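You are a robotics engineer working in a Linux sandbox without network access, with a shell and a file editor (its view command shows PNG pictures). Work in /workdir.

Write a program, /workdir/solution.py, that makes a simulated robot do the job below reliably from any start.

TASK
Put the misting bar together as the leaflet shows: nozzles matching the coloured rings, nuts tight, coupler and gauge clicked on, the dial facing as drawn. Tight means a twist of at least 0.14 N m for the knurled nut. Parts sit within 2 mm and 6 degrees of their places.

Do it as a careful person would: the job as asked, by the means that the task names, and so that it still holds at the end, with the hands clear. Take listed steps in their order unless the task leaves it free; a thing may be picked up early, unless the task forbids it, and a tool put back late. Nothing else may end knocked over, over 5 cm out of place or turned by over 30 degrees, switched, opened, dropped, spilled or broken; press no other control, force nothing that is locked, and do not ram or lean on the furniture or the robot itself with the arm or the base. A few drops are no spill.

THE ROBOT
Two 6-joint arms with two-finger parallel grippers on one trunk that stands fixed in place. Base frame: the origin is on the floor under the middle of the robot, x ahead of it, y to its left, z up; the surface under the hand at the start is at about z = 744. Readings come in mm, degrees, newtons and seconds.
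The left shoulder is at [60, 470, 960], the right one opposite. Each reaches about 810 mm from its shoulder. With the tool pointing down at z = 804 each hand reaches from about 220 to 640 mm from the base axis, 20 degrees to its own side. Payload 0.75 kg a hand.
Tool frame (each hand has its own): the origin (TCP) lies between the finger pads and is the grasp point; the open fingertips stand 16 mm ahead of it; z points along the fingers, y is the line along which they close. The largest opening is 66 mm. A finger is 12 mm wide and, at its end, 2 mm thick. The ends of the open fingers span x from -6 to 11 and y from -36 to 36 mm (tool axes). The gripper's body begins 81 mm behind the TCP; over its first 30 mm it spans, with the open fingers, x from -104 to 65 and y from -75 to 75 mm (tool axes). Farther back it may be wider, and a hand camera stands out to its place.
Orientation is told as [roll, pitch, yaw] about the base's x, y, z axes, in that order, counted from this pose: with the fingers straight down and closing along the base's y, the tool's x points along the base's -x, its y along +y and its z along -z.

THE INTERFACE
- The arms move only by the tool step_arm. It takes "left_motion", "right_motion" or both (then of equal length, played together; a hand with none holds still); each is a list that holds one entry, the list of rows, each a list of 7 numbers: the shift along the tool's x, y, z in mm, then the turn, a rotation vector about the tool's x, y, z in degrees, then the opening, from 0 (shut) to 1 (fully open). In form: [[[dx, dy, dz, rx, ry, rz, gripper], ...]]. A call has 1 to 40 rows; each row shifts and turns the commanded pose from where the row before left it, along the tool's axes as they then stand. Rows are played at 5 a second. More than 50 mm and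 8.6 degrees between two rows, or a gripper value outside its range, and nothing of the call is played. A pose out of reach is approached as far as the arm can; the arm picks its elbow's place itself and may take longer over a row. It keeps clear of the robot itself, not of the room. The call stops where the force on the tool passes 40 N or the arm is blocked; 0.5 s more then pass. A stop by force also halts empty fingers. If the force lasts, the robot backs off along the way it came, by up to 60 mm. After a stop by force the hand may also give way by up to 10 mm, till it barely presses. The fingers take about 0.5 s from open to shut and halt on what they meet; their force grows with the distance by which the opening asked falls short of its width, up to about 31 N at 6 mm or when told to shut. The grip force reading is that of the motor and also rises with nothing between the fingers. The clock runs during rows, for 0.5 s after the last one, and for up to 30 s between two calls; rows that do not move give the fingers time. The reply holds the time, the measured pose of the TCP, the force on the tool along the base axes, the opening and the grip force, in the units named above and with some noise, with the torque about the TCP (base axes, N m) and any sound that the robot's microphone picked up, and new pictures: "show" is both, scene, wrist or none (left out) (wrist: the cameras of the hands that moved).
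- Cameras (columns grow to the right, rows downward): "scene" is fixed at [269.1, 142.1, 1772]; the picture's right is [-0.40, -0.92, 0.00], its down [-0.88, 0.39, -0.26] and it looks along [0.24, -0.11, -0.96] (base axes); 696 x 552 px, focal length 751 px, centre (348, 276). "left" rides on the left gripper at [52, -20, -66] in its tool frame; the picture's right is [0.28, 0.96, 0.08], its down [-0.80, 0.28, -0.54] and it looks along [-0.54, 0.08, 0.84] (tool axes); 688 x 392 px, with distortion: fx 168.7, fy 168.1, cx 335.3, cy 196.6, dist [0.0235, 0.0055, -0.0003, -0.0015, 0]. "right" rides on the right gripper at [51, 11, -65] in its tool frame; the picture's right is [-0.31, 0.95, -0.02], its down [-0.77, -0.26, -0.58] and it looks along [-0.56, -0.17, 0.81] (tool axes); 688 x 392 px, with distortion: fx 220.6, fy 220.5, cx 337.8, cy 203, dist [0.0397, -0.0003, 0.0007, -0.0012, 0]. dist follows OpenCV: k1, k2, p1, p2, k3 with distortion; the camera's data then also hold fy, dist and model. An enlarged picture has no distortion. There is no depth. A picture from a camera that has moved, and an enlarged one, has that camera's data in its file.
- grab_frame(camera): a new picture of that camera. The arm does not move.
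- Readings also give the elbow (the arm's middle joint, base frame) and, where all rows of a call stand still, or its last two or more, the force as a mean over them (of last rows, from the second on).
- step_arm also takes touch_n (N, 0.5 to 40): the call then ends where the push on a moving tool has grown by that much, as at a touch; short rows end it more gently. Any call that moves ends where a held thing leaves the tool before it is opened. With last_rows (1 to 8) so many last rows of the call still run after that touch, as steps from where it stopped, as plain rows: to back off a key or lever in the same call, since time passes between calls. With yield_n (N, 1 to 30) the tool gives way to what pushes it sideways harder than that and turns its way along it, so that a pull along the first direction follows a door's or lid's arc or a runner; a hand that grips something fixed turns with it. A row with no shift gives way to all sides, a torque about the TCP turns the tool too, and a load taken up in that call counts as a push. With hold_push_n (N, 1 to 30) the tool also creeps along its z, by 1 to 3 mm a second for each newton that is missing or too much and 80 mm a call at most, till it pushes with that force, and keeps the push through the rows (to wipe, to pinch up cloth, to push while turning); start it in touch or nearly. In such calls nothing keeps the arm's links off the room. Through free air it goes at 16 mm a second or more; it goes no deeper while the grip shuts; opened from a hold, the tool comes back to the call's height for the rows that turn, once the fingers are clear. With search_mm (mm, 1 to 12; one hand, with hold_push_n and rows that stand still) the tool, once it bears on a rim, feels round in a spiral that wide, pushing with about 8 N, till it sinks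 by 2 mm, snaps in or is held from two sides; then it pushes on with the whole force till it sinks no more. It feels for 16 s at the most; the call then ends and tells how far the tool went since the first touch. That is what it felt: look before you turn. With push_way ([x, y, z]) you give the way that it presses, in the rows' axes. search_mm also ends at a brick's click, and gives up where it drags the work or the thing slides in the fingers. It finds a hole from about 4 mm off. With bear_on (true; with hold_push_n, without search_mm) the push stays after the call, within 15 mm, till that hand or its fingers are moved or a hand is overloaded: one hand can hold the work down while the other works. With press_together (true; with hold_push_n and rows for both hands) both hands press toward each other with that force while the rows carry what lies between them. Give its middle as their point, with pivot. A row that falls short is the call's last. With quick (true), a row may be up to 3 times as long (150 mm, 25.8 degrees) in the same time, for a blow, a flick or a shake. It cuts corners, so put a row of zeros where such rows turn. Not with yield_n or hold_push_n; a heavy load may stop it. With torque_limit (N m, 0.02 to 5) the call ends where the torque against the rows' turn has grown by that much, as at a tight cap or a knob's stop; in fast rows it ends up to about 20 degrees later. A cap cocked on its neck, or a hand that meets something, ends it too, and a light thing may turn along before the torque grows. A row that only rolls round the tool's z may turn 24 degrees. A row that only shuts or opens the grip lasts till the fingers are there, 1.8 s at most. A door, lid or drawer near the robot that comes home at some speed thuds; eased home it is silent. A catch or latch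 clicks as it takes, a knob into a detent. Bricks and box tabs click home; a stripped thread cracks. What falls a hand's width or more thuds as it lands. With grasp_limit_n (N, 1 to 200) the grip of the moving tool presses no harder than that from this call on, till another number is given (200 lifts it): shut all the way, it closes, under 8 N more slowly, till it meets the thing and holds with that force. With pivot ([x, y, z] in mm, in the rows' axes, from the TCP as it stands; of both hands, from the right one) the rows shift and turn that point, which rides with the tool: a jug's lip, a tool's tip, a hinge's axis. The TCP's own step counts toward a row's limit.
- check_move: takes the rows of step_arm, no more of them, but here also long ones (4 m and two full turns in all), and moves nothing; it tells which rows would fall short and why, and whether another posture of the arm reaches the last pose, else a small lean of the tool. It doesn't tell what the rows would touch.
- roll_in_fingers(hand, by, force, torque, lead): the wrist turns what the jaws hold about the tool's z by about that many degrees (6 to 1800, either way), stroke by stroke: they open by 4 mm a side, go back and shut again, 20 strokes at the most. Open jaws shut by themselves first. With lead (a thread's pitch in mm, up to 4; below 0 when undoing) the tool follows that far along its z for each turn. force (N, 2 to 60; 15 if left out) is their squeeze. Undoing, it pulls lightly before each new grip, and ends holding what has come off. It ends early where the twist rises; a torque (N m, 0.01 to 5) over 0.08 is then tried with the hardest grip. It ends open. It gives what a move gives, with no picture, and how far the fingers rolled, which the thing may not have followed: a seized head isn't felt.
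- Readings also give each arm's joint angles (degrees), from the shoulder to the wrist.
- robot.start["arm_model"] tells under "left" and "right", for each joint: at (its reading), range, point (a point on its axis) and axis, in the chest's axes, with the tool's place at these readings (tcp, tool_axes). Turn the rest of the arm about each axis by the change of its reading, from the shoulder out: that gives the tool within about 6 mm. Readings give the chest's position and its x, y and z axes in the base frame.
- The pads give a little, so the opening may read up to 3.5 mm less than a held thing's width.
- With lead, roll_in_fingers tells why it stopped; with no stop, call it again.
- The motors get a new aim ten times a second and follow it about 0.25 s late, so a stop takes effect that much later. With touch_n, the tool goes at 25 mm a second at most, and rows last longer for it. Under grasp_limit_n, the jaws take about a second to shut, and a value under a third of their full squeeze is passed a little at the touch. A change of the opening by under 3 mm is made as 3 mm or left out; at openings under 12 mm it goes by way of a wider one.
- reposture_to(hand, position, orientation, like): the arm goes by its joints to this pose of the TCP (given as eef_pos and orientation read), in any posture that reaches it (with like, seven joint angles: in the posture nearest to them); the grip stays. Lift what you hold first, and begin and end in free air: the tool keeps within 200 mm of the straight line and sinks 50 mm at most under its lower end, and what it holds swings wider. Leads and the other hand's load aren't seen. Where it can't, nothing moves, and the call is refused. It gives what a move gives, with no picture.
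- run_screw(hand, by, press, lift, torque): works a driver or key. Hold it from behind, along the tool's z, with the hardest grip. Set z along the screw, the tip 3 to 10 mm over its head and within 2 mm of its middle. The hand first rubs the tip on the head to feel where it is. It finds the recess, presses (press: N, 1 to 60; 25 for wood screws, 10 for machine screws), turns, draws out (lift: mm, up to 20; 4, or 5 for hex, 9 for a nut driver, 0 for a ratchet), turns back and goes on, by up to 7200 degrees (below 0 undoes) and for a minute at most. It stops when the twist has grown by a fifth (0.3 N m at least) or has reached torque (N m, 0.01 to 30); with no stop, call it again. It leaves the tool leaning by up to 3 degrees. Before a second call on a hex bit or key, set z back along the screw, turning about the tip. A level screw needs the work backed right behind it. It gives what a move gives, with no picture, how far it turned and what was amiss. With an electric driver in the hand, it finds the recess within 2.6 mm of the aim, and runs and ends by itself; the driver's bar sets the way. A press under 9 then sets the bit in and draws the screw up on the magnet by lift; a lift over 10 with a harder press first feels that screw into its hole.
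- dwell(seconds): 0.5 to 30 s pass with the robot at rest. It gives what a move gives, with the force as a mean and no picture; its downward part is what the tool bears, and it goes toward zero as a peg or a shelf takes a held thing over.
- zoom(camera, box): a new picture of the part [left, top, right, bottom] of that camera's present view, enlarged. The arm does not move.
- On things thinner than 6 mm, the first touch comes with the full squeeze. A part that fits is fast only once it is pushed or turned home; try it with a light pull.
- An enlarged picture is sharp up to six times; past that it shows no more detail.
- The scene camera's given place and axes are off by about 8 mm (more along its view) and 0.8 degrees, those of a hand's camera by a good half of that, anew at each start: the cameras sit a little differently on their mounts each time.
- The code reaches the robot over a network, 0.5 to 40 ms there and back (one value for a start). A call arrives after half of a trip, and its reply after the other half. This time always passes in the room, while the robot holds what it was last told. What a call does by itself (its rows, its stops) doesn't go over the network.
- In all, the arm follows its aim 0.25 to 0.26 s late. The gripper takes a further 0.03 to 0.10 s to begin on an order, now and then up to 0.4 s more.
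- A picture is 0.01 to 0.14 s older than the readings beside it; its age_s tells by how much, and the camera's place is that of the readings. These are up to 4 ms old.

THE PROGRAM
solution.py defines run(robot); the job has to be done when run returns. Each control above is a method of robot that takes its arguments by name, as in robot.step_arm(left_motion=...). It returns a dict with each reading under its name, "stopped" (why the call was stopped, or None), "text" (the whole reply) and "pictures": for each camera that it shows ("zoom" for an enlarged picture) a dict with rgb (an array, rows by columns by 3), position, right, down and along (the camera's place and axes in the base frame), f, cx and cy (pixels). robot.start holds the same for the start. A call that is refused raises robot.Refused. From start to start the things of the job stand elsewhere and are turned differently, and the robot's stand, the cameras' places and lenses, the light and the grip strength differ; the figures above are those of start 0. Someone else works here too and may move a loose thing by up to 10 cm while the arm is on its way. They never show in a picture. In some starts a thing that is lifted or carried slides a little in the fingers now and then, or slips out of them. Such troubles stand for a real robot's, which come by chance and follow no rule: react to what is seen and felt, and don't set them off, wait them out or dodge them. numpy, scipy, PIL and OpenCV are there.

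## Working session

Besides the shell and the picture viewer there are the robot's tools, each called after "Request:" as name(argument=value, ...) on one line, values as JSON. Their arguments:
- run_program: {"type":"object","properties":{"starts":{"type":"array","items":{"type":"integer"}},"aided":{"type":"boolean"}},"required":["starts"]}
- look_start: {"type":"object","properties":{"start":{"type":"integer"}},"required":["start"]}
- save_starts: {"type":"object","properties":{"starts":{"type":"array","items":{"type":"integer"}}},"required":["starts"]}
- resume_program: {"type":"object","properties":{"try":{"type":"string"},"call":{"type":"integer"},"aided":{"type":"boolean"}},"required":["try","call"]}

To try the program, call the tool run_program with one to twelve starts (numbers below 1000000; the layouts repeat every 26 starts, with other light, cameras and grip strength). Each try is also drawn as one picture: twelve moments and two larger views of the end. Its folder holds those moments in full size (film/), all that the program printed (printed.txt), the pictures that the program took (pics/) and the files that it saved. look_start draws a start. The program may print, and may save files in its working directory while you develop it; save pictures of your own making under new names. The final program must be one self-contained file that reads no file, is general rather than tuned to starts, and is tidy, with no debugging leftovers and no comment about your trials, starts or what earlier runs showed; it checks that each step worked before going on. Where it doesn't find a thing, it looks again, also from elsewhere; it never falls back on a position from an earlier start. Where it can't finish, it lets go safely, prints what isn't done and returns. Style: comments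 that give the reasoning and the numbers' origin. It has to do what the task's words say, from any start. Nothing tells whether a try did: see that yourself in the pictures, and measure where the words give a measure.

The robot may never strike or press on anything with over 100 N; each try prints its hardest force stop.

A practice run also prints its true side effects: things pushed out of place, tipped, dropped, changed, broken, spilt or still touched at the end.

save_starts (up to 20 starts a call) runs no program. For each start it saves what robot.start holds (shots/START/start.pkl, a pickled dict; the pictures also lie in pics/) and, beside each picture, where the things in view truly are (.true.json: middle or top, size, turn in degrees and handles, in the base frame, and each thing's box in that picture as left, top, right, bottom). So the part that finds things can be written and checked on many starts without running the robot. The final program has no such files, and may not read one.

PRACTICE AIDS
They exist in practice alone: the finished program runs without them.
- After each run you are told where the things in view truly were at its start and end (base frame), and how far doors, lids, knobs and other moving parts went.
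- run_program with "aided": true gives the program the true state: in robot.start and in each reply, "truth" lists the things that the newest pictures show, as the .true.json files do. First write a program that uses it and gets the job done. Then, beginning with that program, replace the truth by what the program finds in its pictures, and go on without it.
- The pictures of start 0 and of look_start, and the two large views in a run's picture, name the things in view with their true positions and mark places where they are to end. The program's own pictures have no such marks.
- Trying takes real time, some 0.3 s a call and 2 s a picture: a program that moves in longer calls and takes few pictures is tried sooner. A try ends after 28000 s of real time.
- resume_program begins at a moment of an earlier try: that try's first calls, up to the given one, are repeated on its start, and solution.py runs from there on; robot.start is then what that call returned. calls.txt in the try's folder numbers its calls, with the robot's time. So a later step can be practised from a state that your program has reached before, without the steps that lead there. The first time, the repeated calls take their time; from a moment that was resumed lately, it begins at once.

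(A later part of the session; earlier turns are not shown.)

```bash
cd /workdir && sed -n 1451,1800p solution.py
```

```text
    def travel(self, hand, goal, park_other=True):
        """Go up, across and down to a true pose, no higher than the things on the way ask for. The
        last stretch always leads down, to take up the backlash."""
        if park_other:
            self.park(self.hands[hand is self.hands[0]])
        terrain, end = self.terrain(), hand.reading_for(goal)
        held = [apply(part.local(), surface(part.pieces, 6)) for part in self.held_by(hand)]
        points = np.concatenate([hand_points(hand, round(max(hand.width, hand.opening), -1))] + held)
        to_true = inverse(end) @ goal
        sag = shift(z=-max(hand.backlash(end), hand.backlash(hand.aim)))
        for top in max(hand.reading[2, 3], end[2, 3] + hand.backlash(end)) + np.arange(0, 260, 15):
            rise, fall = shift(z=max(top - hand.aim[2, 3], 0)) @ hand.aim, hand.above(end, top - end[2, 3])
            if not terrain.crowding(sag @ hand.swing(rise, fall, 0.25) @ to_true, points).any():
                break
        hand.play(path(hand.aim, rise) + hand.swing(rise, fall) + path(fall, end) + [end] * REST)

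    def park(self, hand):
        """Draw a hand back to above its own side of the table, unless it is holding the bar."""
        place = hand.base @ shift(200, 0, 90) @ DOWN
        if (hand.opening or self.held_by(hand)) and norm(hand.pose()[:3, 3] - place[:3, 3]) > 40:
            self.travel(hand, place, park_other=False)

    def look(self, hand):
        picture = self.picture(hand.camera)
        self.review(picture)
        return picture

    def look_down_on(self, hand, point, height, bearing=0, fallen=True):
        """Review the table from above a point, with the camera facing about this way from the arm."""
        point = np.r_[point[:2], self.level()]
        turns = np.arange(-90, 91, 15)
        facing = spin("z", heading(point - hand.base[:3, 3]) + turns)[:, None]
        poses = shift(*point) @ facing @ spin("y", np.arange(-50, 21, 10)) @ DOWN @ shift(z=-height)
        costs = pose_costs(hand, shift(z=-30) @ poses, OPEN, self.terrain()) + ((turns[:, None] - bearing) / 45) ** 2
        costs += strain(hand, poses) + np.where(self.leaflet.known or poses[..., 0, 3] < 480, 0, np.inf)
        if np.isfinite(costs.min()):
            hand.opening = 0 if self.held_by(hand) else OPEN
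            with self.guarded():
                self.travel(hand, poses.reshape(-1, 4, 4)[costs.argmin()])
                self.review(self.picture(hand.camera), fallen)

    def scan(self):
        """Look for missing things with the scene camera, at need in enlarged parts. It is too far off
        to tell a part that has fallen over from other dark or coloured specks."""
        patches = [round_about((x, y, self.level()), 230) for x in (380, 640) for y in (0, -380, 380)]
        for points in [None] + patches:
            if self.missing():
                for hand in self.hands:
                    self.park(hand)
                self.discover(self.picture(self.scene, points), fallen=False)

    def survey(self):
        """First look round. Several views with each hand also tell how its arm truly stands."""
        self.spot_big_things(self.picture(self.scene))  # the arms may hide them once they are parked
        for hand in self.hands:
            hand.settle()
        with self.guarded():
            self.scan()
        for hand in self.hands:
            side = np.sign(hand.base[1, 3])
            middle = self.bar.pose()[1, 3] if self.bar.known else 0
            for x, y, bearing in ((400, np.clip(middle * side + 60, 60, 300), 50), (330, 150, -40), (450, 330, 0)):
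                self.look_down_on(hand, (x, y * side), 200, bearing * side, fallen=False)
            for opening in (40, OPEN):
                hand.grip(opening)
                tips = apply(hand.pose(), [(0, -45, 16), (0, 45, 16), (0, 0, -20), (10, 0, 30)])
                self.measure(self.picture(hand.camera, tips), hand.fingers)

    def search(self, wanted, bearing=0):
        """Look from more and more places until the wanted things are found."""
        def lacking():
            return not all(thing.known for thing in wanted)

        if lacking():
            self.scan()
        for y, x in itertools.product((150, -150, 450, -450), (340, 600)):
            for hand in sorted(self.hands, key=lambda h: abs(h.base[1, 3] - y)):
                if lacking():
                    self.look_down_on(hand, (x, y), 190, bearing)

    def close_up(self, hand, part):
        """A picture of a part. A nut is enlarged less, or its shiny knurl would fray the outline."""
        radius = 50 if part.kind in ("nut", "gauge") else 35
        return self.picture(hand.camera, round_about(part.corners().mean(0), radius))

    def lift(self, hand):
        way = line(hand.aim, UP * (25 + hand.backlash(hand.aim)))
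        hand.play(way + way[-1:] * REST)

    def let_go(self, hand):
        hand.grip(hand.width + 1 + PLAY)
        self.lift(hand)

    def seize(self, thing, hand, pose, width, slack=1.5):
        """Shut the fingers on a thing with the planned tool pose. Gives False, with the hand clear
        again, if the thing isn't where the plan had it, or is narrower by more than `slack`."""
        planned = thing.pose()
        hand.opening = width + PLAY
        self.travel(hand, shift(z=HOVER) @ pose)
        picture = self.look(hand)
        if thing.parent is self.bar and thing.known:
            self.measure(picture, thing)
        elif thing.known and thing in self.parts:
            self.reconsider(picture, thing)
        if not thing.known or norm(difference(thing.pose(), planned)) > 12:
            hand.failures.append(pose)
            return False
        if hand.land(off_table(thing.pose() @ inverse(planned) @ pose, hand.opening, self.level())) < PLAY / 2:
            hand.grasp()
        if -3.5 - slack < hand.width - width < 0.8:  # the pads give by up to 3.5 mm
            return True
        hand.failures.append(pose)
        hand.grip(width + PLAY)
        self.lift(hand)
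        if thing.parent is self.table and thing in self.parts:
            self.refute(thing)
        self.look(hand)
        return False

    def take(self, part, hand, pose, width):
        """Pick up a part. Gives False if the plan has to be made anew."""
        hold = inverse(part.pose()) @ pose
        if not self.seize(part, hand, pose, width):
            return False
        held = inverse(hand.pose()) @ part.pose()
        part.attach(hand, shift(y=-apply(held @ hold, PAD)[1]) @ held, (0.8, 0.4, 0.8, 1.5, 2, 1.5))
        self.lift(hand)
        return True

    def check_hold(self, hand, part):
        """Measure how a part sits in the fingers. Gives False if it is clearly not as it should be."""
        picture = self.close_up(hand, part)
        there = self.measure(picture, part, slide=SLIDES[0]) or self.measure(picture, part, slide=SLIDES[1])
        if there and part.kind == "nut" and self.upside_down(picture, part):
            part.attach(hand, part.local() @ shift(z=NUT_HEIGHT) @ spin("y", 180), (0.5,) * 6)
            return False
        return there is not False

    def pose_for(self, part, place):
        """The tool pose that brings a held part to a place. A round part may have any heading there."""
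        now = part.pose()
        if part.kind != "gauge":
            place = frame(turn(aligning(now[:3, 2], place[:3, 2])) @ now[:3, :3], place[:3, 3])
        return place @ inverse(part.local())

    def set_down(self, hand, part, pose, place):
        """Put the held part on the table."""
        self.travel(hand, shift(z=HOVER) @ pose)
        self.look(hand)
        self.check_hold(hand, part)
        goal = off_table(self.pose_for(part, place), hand.width, self.level())
        hand.land(shift(z=6) @ goal)
        hand.sink(goal)
        x, y, _ = part.pose()[:3, 3] - place[:3, 3]
        lies = place[2, 2] < 0.9
        part.attach(self.table, shift(x, y, -self.level()) @ place, (2, 2, 0.5 * lies, 2 * lies, 2 * lies, 5))
        self.let_go(hand)
        self.look(hand)

    @contextlib.contextmanager
    def guarded(self):
        """After a stop: note a part that has gone from the fingers, and get the hands free."""
        try:
            yield
        except Blocked:
            if self.bar.known:
                self.bar.blur(3 * JOSTLE)
            for hand in self.hands:
                for part in self.held_by(hand):
                    hand.grip(0)
                    if hand.width < 5:
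                        part.parent = None
                if not self.held_by(hand) and hand.opening == 0:
                    hand.grip(hand.width + PLAY)
                with contextlib.suppress(Blocked):
                    if hand.pose()[2, 3] < self.level() + 150:
                        self.lift(hand)
                hand.settle()


# ----------------------------------------------------------------------------------------------
# The job.
# ----------------------------------------------------------------------------------------------

# Heights over its seat at which a part first meets what it goes on, and at which it is safely on.
ENTRY = {"strainer": (22, 10), "nozzle": (6, 3), "nut": (28, 4), "coupler": (16, 6), "gauge": (16, 6)}
PITCH = 2.15  # of the nuts, from their sinking
ASKEW = (2, 2, 6, 11, 11, 10)  # about so far off is a part that has stuck on its way into a seat

# One carry of a part: the tool's poses at both ends, and the seat or the place on the table.
Leg = collections.namedtuple("Leg", "hand part width start end place seat")


class Unfinished(Exception):
    """A step can't be done."""


class Seat:
    """One place on the bar that is to get a part."""

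    def __init__(self, kind, x):
        self.kind, self.x = kind, x
        self.step = kind.split()[-1]
        self.place = shift(x, 0, SEAT_HEIGHT[self.step])
        self.spread = (0.6, 0.6, 0.8, 1.5, 1.5, 4 * (kind == "gauge"))  # of a part that rests in it
        self.part = None
        self.tried = self.turned = self.fast = False
        self.stops = 0

    def holds(self, part):
        """Whether a part that rides on the bar sits low and straight here."""
        miss = difference(part.local(), self.place)
        return miss[2] < 3 and norm(miss[3:5]) < 8

    @property
    def done(self):
        return bool(self.part and (self.fast or self.step in ("strainer", "nozzle")))


class Job(Handler):
    def __init__(self, robot):
        super().__init__(robot)
        steps = ["strainer"] * 5, NOZZLES, ["nut"] * 5  # in the leaflet's order
        self.seats = [Seat(kind, x) for kinds in steps for kind, x in zip(kinds, PORT_X)]
        self.seats += [Seat(kind, x) for kind, x in STUB_X.items()]
        self.table_outline = self.bar_home = None
        self.clicks = 0

    def call(self, control, **arguments):
        """Listen at every call. Coupler and gauge, in this order, may click on at a light touch or
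        only as the fingers let go, and they pop if they come off again."""
        reply = super().call(control, **arguments)
        heard = " ".join(text for text in reply["text"].splitlines() if text.startswith("heard"))
        self.clicks += heard.count("snap") + heard.count("click") - heard.count("pop")
        for earlier, seat in enumerate(self.seats[-2:]):
            seat.fast = self.clicks > earlier
        return reply

    def stack(self, seat):
        return [other.part for other in self.seats if other.x == seat.x and other.part]

    def spare(self, seats):
        """The parts that are still to be fitted to these seats."""
        fitted = [seat.part for seat in self.seats]
        return [part for part in self.parts if part not in fitted and any(part.kind == seat.kind for seat in seats)]

    def misplaced(self, seats):
        """Those of them that are stuck on the bar, askew or the wrong way round."""
        return [part for part in self.spare(seats) if part.parent is self.bar]

    def open_seats(self):
        """The seats that are left of the first step that isn't done."""
        seats = [seat for seat in self.seats if not seat.done]
        return [seat for seat in seats if seat.step == seats[0].step]

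    def review(self, picture, fallen=True):
        """Parts can also be knocked or taken out of their seats, as long as nothing holds them."""
        super().review(picture, fallen)
        for part in self.misplaced(self.seats):
            if part.known and self.measure(picture, part, slide=ASKEW) is False:
                part.parent = None
        held_down = [seat.x for seat in self.seats if seat.turned or seat.fast]
        for seat in self.seats if self.bar.known and self.overlooks(picture) else ():
            if seat.part and seat.x not in held_down and self.vanished(picture, seat.part):
                seat.part.parent = seat.part = None

    def discover(self, picture, fallen=True):
        """A missing part may also be in a seat that it was brought to."""
        for seat in self.seats:
            part = next((part for part in self.missing() if part.kind == seat.kind), None)
            if part and self.bar.known and seat.tried and not seat.part and not self.misplaced([seat]):
                part.attach(self.bar, seat.place, seat.spread)
                if self.vanished(picture, part) or not self.measure(picture, part, 0.7, telling_length(part), ASKEW):
                    part.parent = None
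                elif seat.holds(part):
                    seat.part = part
        super().discover(picture, fallen)

    def reach_seat(self, seat):
        # The fingertips end just above the port, nearer than the terrain's margins allow.
        place = self.bar.pose() @ shift(z=5 * (seat.step == "strainer")) @ seat.place
        return Reach(self.hands, seat.kind, place, self.terrain(*self.stack(seat), *self.misplaced([seat])))

    def relays(self, part):
        """Places at which a part can be set down on its way: roomy spots among the other things."""
        terrain = self.terrain(part)
        spots = np.array(list(itertools.product(*(np.arange(*r, 15.0) for r in WORK_AREA))))
        inside = np.array([cv2.pointPolygonTest(self.table_outline, tuple(spot), True) for spot in spots])
        spans = np.array([norm(spots - hand.base[:2, 3], axis=1) for hand in self.hands])
        room = terrain.room(spots)
        # The table may end right behind the outermost things. Best are spots that both hands reach upright.
        merit = np.where(inside > 0, np.minimum(room, 75) + 0.6 * np.minimum(inside, 30), -np.inf)
        merit -= 0.25 * np.maximum(spans.max(0) - 570, 0) + np.maximum(spans.min(0) - 580, 0)
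        tilt = max(angle_between(part.pose()[:3, 2], UP), 90 * (part.parent in self.hands))
        rests = RESTS[part.kind] + (180,) * (part.kind == "nut")
        tips = [tip for tip in rests if abs(tip) < tilt + 60]  # never farther from upright
        relays = []
        for _ in range(8):
            best = merit.argmax()
            merit[norm(spots - spots[best], axis=1) < 70] = -np.inf
            for tip in tips:
                if room[best] > (28 if tip == 0 else 65 if part.kind == "gauge" else 42):
                    headings = np.arange(0, 360, 45) if tip or part.kind == "gauge" else [0]
                    places = shift(*spots[best], self.level()) @ spin("z", headings) @ resting(part.kind, tip)
                    relays += [Reach(self.hands, part.kind, place, terrain) for place in places]
        return relays

    def pairing(self, seats):
        """The parts at hand, how to take each, how to reach each seat, and the cost of each pair."""
        held = [part for hand in self.hands for part in self.held_by(hand)]
        parts = held or self.misplaced(seats) or [part for part in self.spare(seats) if part.known]
        starts = [None if held else self.reach(part) for part in parts]
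        taking = [start.costs if start else holding_costs(self.hands, part) for start, part in zip(starts, parts)]
        goals = [self.reach_seat(seat) for seat in seats]
        costs = [[min((first + goal.costs).min(), first.min() + goal.costs.min() + RELAY_COST)
                  if part.kind == seat.kind else np.inf for seat, goal in zip(seats, goals)]
                 for part, first in zip(parts, taking)]
        return parts, starts, taking, goals, np.reshape(costs, (len(parts), len(seats)))

    def plan(self, seats):
        """Pair parts with seats; for the easiest pair that can be served, if any, give the next leg."""
        parts, starts, taking, goals, costs = self.pairing(seats)
        for p, s in sorted(zip(*linear_sum_assignment(costs.clip(0, 100))), key=lambda pair: costs[pair]):
            cost, hand, grasp, stop = first_leg(taking[p], goals[s], [])
            if cost > costs[p, s] + 1 and np.isfinite(taking[p].min() + goals[s].costs.min()):
                cost, hand, grasp, stop = first_leg(taking[p], goals[s], self.relays(parts[p]))
            if np.isfinite(cost):
                return Leg(self.hands[hand], parts[p], grasps(parts[p].kind)[1][grasp],
                           starts[p] and starts[p].poses[hand, grasp], stop.poses[hand, grasp],
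                           stop.place, seats[s] if stop is goals[s] else None)
        return None

    def release(self, hand):
        """Let go after bearing on the bar. The push is ended first, or the hand would drop."""
        self.bar.blur(JOSTLE)
        hand.settle()
        self.let_go(hand)

    def put_away(self):
        """Set down whatever a hand holds."""
        for hand in self.hands:
            for part in self.held_by(hand):
                holding = holding_costs(self.hands, part)
                stops = [stop for stop in self.relays(part) if np.isfinite((stop.costs + holding).min())]
                if stops:
                    stop = min(stops, key=lambda stop: (stop.costs + holding).min() - RELAY_COST * stop.place[2, 2])
                    self.set_down(hand, part, stop.best(holding)[1], stop.place)

    def make_room(self, cost, trouble):
```

```bash
cd /workdir && sed -n 1801,2114p solution.py
```

```text
        """The bar may shield a part from a leaning hand, or stand too far out. Slide it, no farther
        than it takes to bring down the given cost function."""
        self.put_away()
        start, place = self.bar.pose(), self.bar.place
        around, outside = self.terrain(self.bar, *(seat.part for seat in self.seats)), surface(self.bar.pieces, 8)
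        reach = Reach(self.hands, "bar", start, self.terrain())
        best = np.inf, None, None
        for by in np.concatenate([ring(0, radius) for radius in (20, 40, 70)]):
            ending = np.array([strain(hand, shift(*by) @ poses) for hand, poses in zip(self.hands, reach.poses)])
            way = shift(*np.outer(by, (0.25, 0.5, 0.75, 1)), z=1) @ start
            total = norm(by) / 15 + around.crowding(way, outside).max() + (reach.costs + ending).min()
            if total < best[0]:
                self.bar.place = shift(*by) @ place
                best = min(best, (total + cost(), by, ending), key=lambda option: option[0])
                self.bar.place = place
        total, by, ending = best
        if np.isinf(total) or any(map(self.held_by, self.hands)):
            raise Unfinished(trouble)
        hand, pose, width = reach.best(ending)
        if self.seize(self.bar, hand, pose, width):
            hold = inverse(hand.pose()) @ self.bar.pose()
            hand.press(line(hand.aim, by, 3), 3)
            self.bar.place = shift(*difference(hand.pose() @ hold, self.bar.pose())[:2]) @ self.bar.place
            self.bar_home = self.bar.pose()
            self.release(hand)
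            self.look(hand)

    def pull_clear(self, part):
        """A part that has rolled against something may leave no room for a proper grasp. Pinch it from
        any side, as if it were a nut, and draw it into the open. Gives whether that was tried."""
        if part.parent is not self.table or any(map(self.held_by, self.hands)):
            return False
        middle, ways, room = part.corners().mean(0)[:2], ring(0, 25), self.terrain(part).room
        way = ways[room(middle + ways).argmax()]
        reach = Reach(self.hands, "nut", shift(*middle + way / 5, self.level()), self.terrain())
        if room(middle) > 20 or np.isinf(reach.costs.min()) or np.isfinite(self.reach(part).costs.min()):
            return False
        hand, pose, width = reach.best()
        if self.seize(part, hand, pose, width, slack=22):  # a strainer's mesh is so much thinner
            hand.press(line(hand.aim, way, 3), 3)
            part.parent = None
            self.release(hand)
            self.look(hand)
        return True

    def insert(self, hand, part, pose, seat):
        """Lower the held part into its seat and let go of it. If it doesn't go in, it stays held."""
        entry, enough = ENTRY[seat.step]
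        below = self.stack(seat)
        self.travel(hand, shift(z=entry + 30) @ pose)
        self.look(hand)
        if not self.bar.known or self.stack(seat) != below:
            return
        if not self.check_hold(hand, part):
            return self.put_away()
        place = self.bar.pose() @ seat.place
        goal = self.pose_for(part, place)
        if apart(goal, pose) > 0.28:
            return
        seat.tried = True
        # The part beneath may stand a millimetre off the middle. A nut has to pass over it, and yet
        # meet the thread on its middle, or that jerks the bar and the loose nozzles hop off.
        aside = 0.7 * difference(below[-1].pose(), place)[:2] if below else (0, 0)
        if hand.land(shift(*aside, entry + 6) @ goal) > 4:  # the part can't get there as it is held
            return self.put_away()
        left, hold = hand.sink(goal, aside), inverse(self.bar.pose()) @ goal
        self.bar.blur(JOSTLE)
        if (left > enough and not seat.fast) or (seat.step == "nut" and self.wedged(hand, part, seat)):
            hand.failures.append(pose)
            hand.draw_out(shift(*aside, entry + 3) @ self.bar.pose() @ hold)
            self.lift(hand)
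            if seat.step == "nut":  # it hides the nozzle, which may have come off
                self.put_away()
                self.look_down_on(hand, goal[:3, 3], 160)
            return
        part.attach(self.bar, seat.place, seat.spread)
        seat.part = part
        self.let_go(hand)
        if not seat.fast:
            self.inspect(hand, seat)

    def wedged(self, hand, nut, seat):
        """The bar may jerk as a nut meets its thread, and leave the nut askew on the tipped nozzle.
        If it were let go like that, both would be flung off."""
        picture = self.picture(hand.camera)
        self.measure(picture, self.bar, slide=BAR_SLIDE)
        self.measure(picture, nut, slide=SLIDES[0])
        place = inverse(self.bar.pose() @ seat.place) @ nut.pose()
        return norm(place[:2, 3]) > 2.8 or angle_between(place[:3, 2], UP) > 10

    def inspect(self, hand, seat):
        """Check from just above that a part sits low and straight in its seat. Else the seat counts as
        empty again, and the part is taken anew or looked for."""
        self.look(hand)
        part = seat.part
        if part and part.known and not seat.turned:
            if not self.measure(self.close_up(hand, part), part, slide=ASKEW):
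                part.parent = None
            if not (part.known and seat.holds(part)):
                seat.part = None

    def uncover(self, seat):
        """Take a loose part off again, since one beneath it has gone."""
        reach = self.reach_seat(seat)
        if np.isinf(reach.costs.min()):
            raise Unfinished(f"a part is missing under a {seat.kind}")
        if self.take(seat.part, *reach.best()):
            seat.part = None

    def bring(self, seats):
        """Get a part one leg nearer to one of these empty seats."""
        if not any(part.known for part in self.spare(seats)):
            raise Unfinished(f"no {seats[0].kind} was found")
        leg = self.plan(seats)
        if not leg:
            if not any(map(self.pull_clear, self.spare(seats))):
                self.make_room(lambda: self.pairing(seats)[-1].min(), f"a {seats[0].kind} is out of reach")
        elif leg.start is None or self.take(leg.part, leg.hand, leg.start, leg.width):
            if leg.seat:
                self.insert(leg.hand, leg.part, leg.end, leg.seat)
            else:
                self.set_down(leg.hand, leg.part, leg.end, leg.place)
        elif leg.part.parent is self.bar:  # groping for it there would upset the parts beneath
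            leg.part.parent = None

    def dial_is_right(self, hand, gauge):
        """The gauge's outline is the same from both sides, so look at the face that is turned to the
        robot: the dial is about as pale as the tube beneath it, the back a third as pale."""
        side = -np.sign(self.bar.pose()[0, 1])
        spot = apply(gauge.pose(), (0, 45 * side, 0))
        bearing = heading(-side * self.bar.pose()[:3, 1]) - heading(spot - hand.base[:3, 3])
        self.look_down_on(hand, spot, 170, wrap(bearing))
        picture = self.picture(hand.camera)
        view, brightness = View(picture, self.in_sight()), []
        for thing, points in ((gauge, apply(GAUGE_HEAD, np.insert(ring(0, 8), 2, 9 * side, axis=1))),
                              (self.bar, [(x, 16 * side, TUBE_HEIGHT + 4) for x in range(170, 210, 4)])):
            pixels = picture.project(apply(thing.pose(), points))
            in_front = [hit >= 0 and view.items[hit][0] is thing for hit in view.first_hits(pixels)]
            shown = picture.shows(pixels) & in_front
            if shown.sum() < 3:
                return True
            brightness.append(np.median(sample(picture.rgb, pixels[None, shown])))
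        return (brightness[0] > 0.55 * brightness[1]) == (side < 0)

    def click_on(self, seat):
        """Take the coupler or the gauge anew where it rests, as upright as a hand can, and press it home.
        Its stub lies beyond the bar's feet, so the other hand has to hold the far end down."""
        part, far = seat.part, self.seats[-1 if seat.kind == "coupler" else -2]
        near = int(part.pose()[1, 3] < self.bar.pose()[1, 3])
        only = np.where(np.eye(2), 0, np.inf)[..., None]  # extra costs that leave just one hand

        def reaches():
            pressing, end = self.reach(part), self.bar.pose() @ shift(far.x, 0, COLLAR_TOP)
            pressing.costs[np.abs(pressing.poses[..., 2, 1]) > 0.2] = np.inf  # in slanting jaws the gauge swivels
            return pressing, Reach(self.hands, "coupler", end, self.terrain(far.part))

        def cost():
            pressing, holding = reaches()
            return pressing.costs[near].min() + holding.costs[1 - near].min()

        if np.isinf(cost()):
            return self.make_room(cost, f"the {part.kind} can't be pressed")
        if part.kind == "gauge" and not self.dial_is_right(self.hands[near], part):
            part.place, seat.part = part.place @ spin("z", 180), None
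        if not (seat.part and part.known):
            return
        pressing, holding = reaches()
        hand, pose, width = pressing.best(only[near])
        helper, rest, girth = holding.best(only[1 - near])
        hold = inverse(part.pose()) @ pose
        if self.seize(self.bar, helper, rest, girth if far.part else 2 * STUB_RADIUS[far.kind]):
            helper.press([helper.aim] * 6, 4)
            self.bar.blur(JOSTLE)
            if part.known and self.seize(part, hand, part.pose() @ hold, width):
                self.press_home(hand, seat, hold)
            else:
                self.inspect(hand, seat)
            self.release(helper)

    def press_home(self, hand, seat, hold):
        """Press harder and harder till it clicks, which takes up to about 25 N, and make up for the arm
        giving way. The heading is set first, since a gauge that has clicked no longer swivels."""
        hand.press([hand.turned(difference(self.bar.pose() @ hold, hand.pose())[5])] * 4, 2)
        straight, pushes = hand.pose(), [12, 18, 22, 26, 30, 30]
        with contextlib.suppress(Blocked):  # the joints' friction may take the reading over its limit
            while pushes and not seat.fast:
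                aim = nudged(hand.aim, difference(straight, hand.pose()) * (1, 1, 0, 1, 1, 1))
                hand.press([aim] * 12, pushes.pop(0), yield_n=2)
        self.release(hand)
        if seat.fast:
            seat.part.attach(self.bar, shift(seat.x, 0, COLLAR_TOP), seat.spread)
        else:
            seat.part.blur(seat.spread)
            hand.failures.append(straight)

    def screw(self, seat):
        """Give a nut one stroke. It is tight once it is seen to be down and resists the turn."""
        nut = seat.part

        def strokes():
            stroke = best_stroke(self.hands, nut.pose(), self.terrain(*self.stack(seat)))[1]
            return 1080 / (5 * len(stroke)) if len(stroke) else np.inf

        if strokes() > 20:
            return self.make_room(strokes, "a nut can't be turned")
        hand, stroke = best_stroke(self.hands, nut.pose(), self.terrain(*self.stack(seat)))
        nut.attach(self.bar, shift(seat.x, 0, nut.local()[2, 3]), (0.2, 0.2, 0.8, 0, 0, 0))
        if not self.seize(nut, hand, nut.pose() @ stroke[0], HOLDS["nut"][1]):
            return self.inspect(hand, seat)
        # A swinging tool drags the bar by some millimetres, so each stroke also leads back a little.
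        if not any(other.turned for other in self.seats) or apart(self.bar.pose(), self.bar_home) > 0.2:
            self.bar_home = self.bar.pose()
        seat.turned = True
        back = (self.bar_home @ nut.local() - nut.pose())[:2, 3].clip(-6, 6)
        turned, stiff = self.twist(hand, shift(*np.linspace(0, back, len(stroke)).T) @ nut.pose() @ stroke)
        nut.place = shift(z=-PITCH * turned / 360) @ nut.place
        # The more often it resists, the less its measured height has to bear that out.
        seat.stops += stiff
        seat.fast = stiff and nut.local()[2, 3] < NUT_HOME + min(seat.stops, 3) and self.nip_up(hand)
        self.release(hand)

    def twist(self, hand, poses):
        """Turn a nut through these true tool poses. Gives how far it went, and whether it then
        resisted. The light push starts the thread and keeps the bar from being lifted."""
        joints = np.array([hand.joints_at(hand.reading_for(pose)) for pose in poses])
        aims = hand.base @ links(joints + hand.joints_at(hand.aim) - joints[0])[-1]
        stiff = False
        try:
            hand.press(aims[1:], 3, torque_limit=0.12)  # a free nut takes next to nothing
        except Blocked as stop:
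            stiff = "torque" in str(stop)
        return 5 * norm(joints - hand.joints, axis=1).argmin(), stiff

    def nip_up(self, hand):
        """Go on in small turns until the twist is well over the 0.14 N m that the task asks for, as
        the reading includes some 0.05 N m of friction. At about 0.3 the bar turns on the table."""
        twists = []
        while len(twists) < 6 and max(twists[1:], default=0) < 0.27:
            hand.press([hand.turned(-4)], 6)
            twists.append(hand.torque[2])
        return max(twists) > 0.22

    def advance(self, seats):
        """Make the next move for the open seats of a step."""
        empty = [seat for seat in seats if not seat.part]
        covers = [upper for lower, upper in itertools.combinations(self.seats, 2)
                  if lower in empty and upper.x == lower.x and upper.part]
        if any(covers or part not in self.spare(empty) for hand in self.hands for part in self.held_by(hand)):
            self.put_away()
        elif covers:
            self.uncover(covers[-1])
        elif empty:
            self.bring(empty)
        elif seats[0].step == "nut":
            self.screw(seats[0])
        else:
            self.click_on(seats[0])

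    def work(self, bearing):
        """Go through the leaflet's steps. Every move begins with a new look and a new plan, so one
        that went wrong is simply followed by another."""
        moves = collections.Counter()
        while seats := self.open_seats():
            progress = sum(seat.done + bool(seat.part) for seat in self.seats)
            moves[progress] += 1
            if moves[progress] > (45 if seats[0].turned else 20):
                raise Unfinished(f"the {seats[0].step} step didn't succeed after many tries")
            with self.guarded():
                self.search([self.bar] + self.spare(seats), bearing)
                if not self.bar.known:
                    raise Unfinished("the bar wasn't found")
                if self.open_seats() == seats:
                    self.advance(seats)

    def persevere(self):
        """A step may only seem impossible because a part was mistaken or hidden. So before giving up,
        look for its parts afresh, with the cameras facing other ways."""
        for bearing in (0, 60):
            with contextlib.suppress(Unfinished):
                return self.work(bearing)
            for part in self.spare(self.open_seats()):
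                if part.parent in (self.table, self.bar):
                    self.refute(part)
        self.work(-60)

    def prepare(self):
        self.survey()
        with self.guarded():
            self.search(self.things)
        if not self.bar.known:
            raise Unfinished("the bar wasn't found")
        self.table_outline = cv2.convexHull(np.array([t.pose()[:2, 3] for t in self.known()], np.float32))

    def withdraw(self):
        """Leave the hands empty and clear of the work."""
        for _ in range(3):
            with self.guarded():
                self.put_away()
                for hand in self.hands:
                    self.park(hand)


def run(robot):
    job = Job(robot)
    try:
        job.prepare()
        job.persevere()
    except Unfinished as trouble:
        print(f"Stopped: {trouble}.")
    finally:
        job.withdraw()
    undone = [f"{seat.kind} at {seat.x} mm is {'loose' if seat.part else 'missing'}"
              for seat in job.seats if not seat.done]
    print(f"Not done: {', '.join(undone)}." if undone else "The misting bar is assembled.")
```

```bash
cd /workdir && cmp solution.py keep/final_099.py && echo same && grep -nE "open\(|pickle|imwrite|truth|DEBUG|log\(" solution.py; python3 -c "import solution; print('imports ok')"; ls runs | tail -3
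```

```text
same
333:    return np.log(np.asarray(rgb, np.float32) + 10) @ axes.T
imports ok
098_start2099
098_start2100
098_start2101
```

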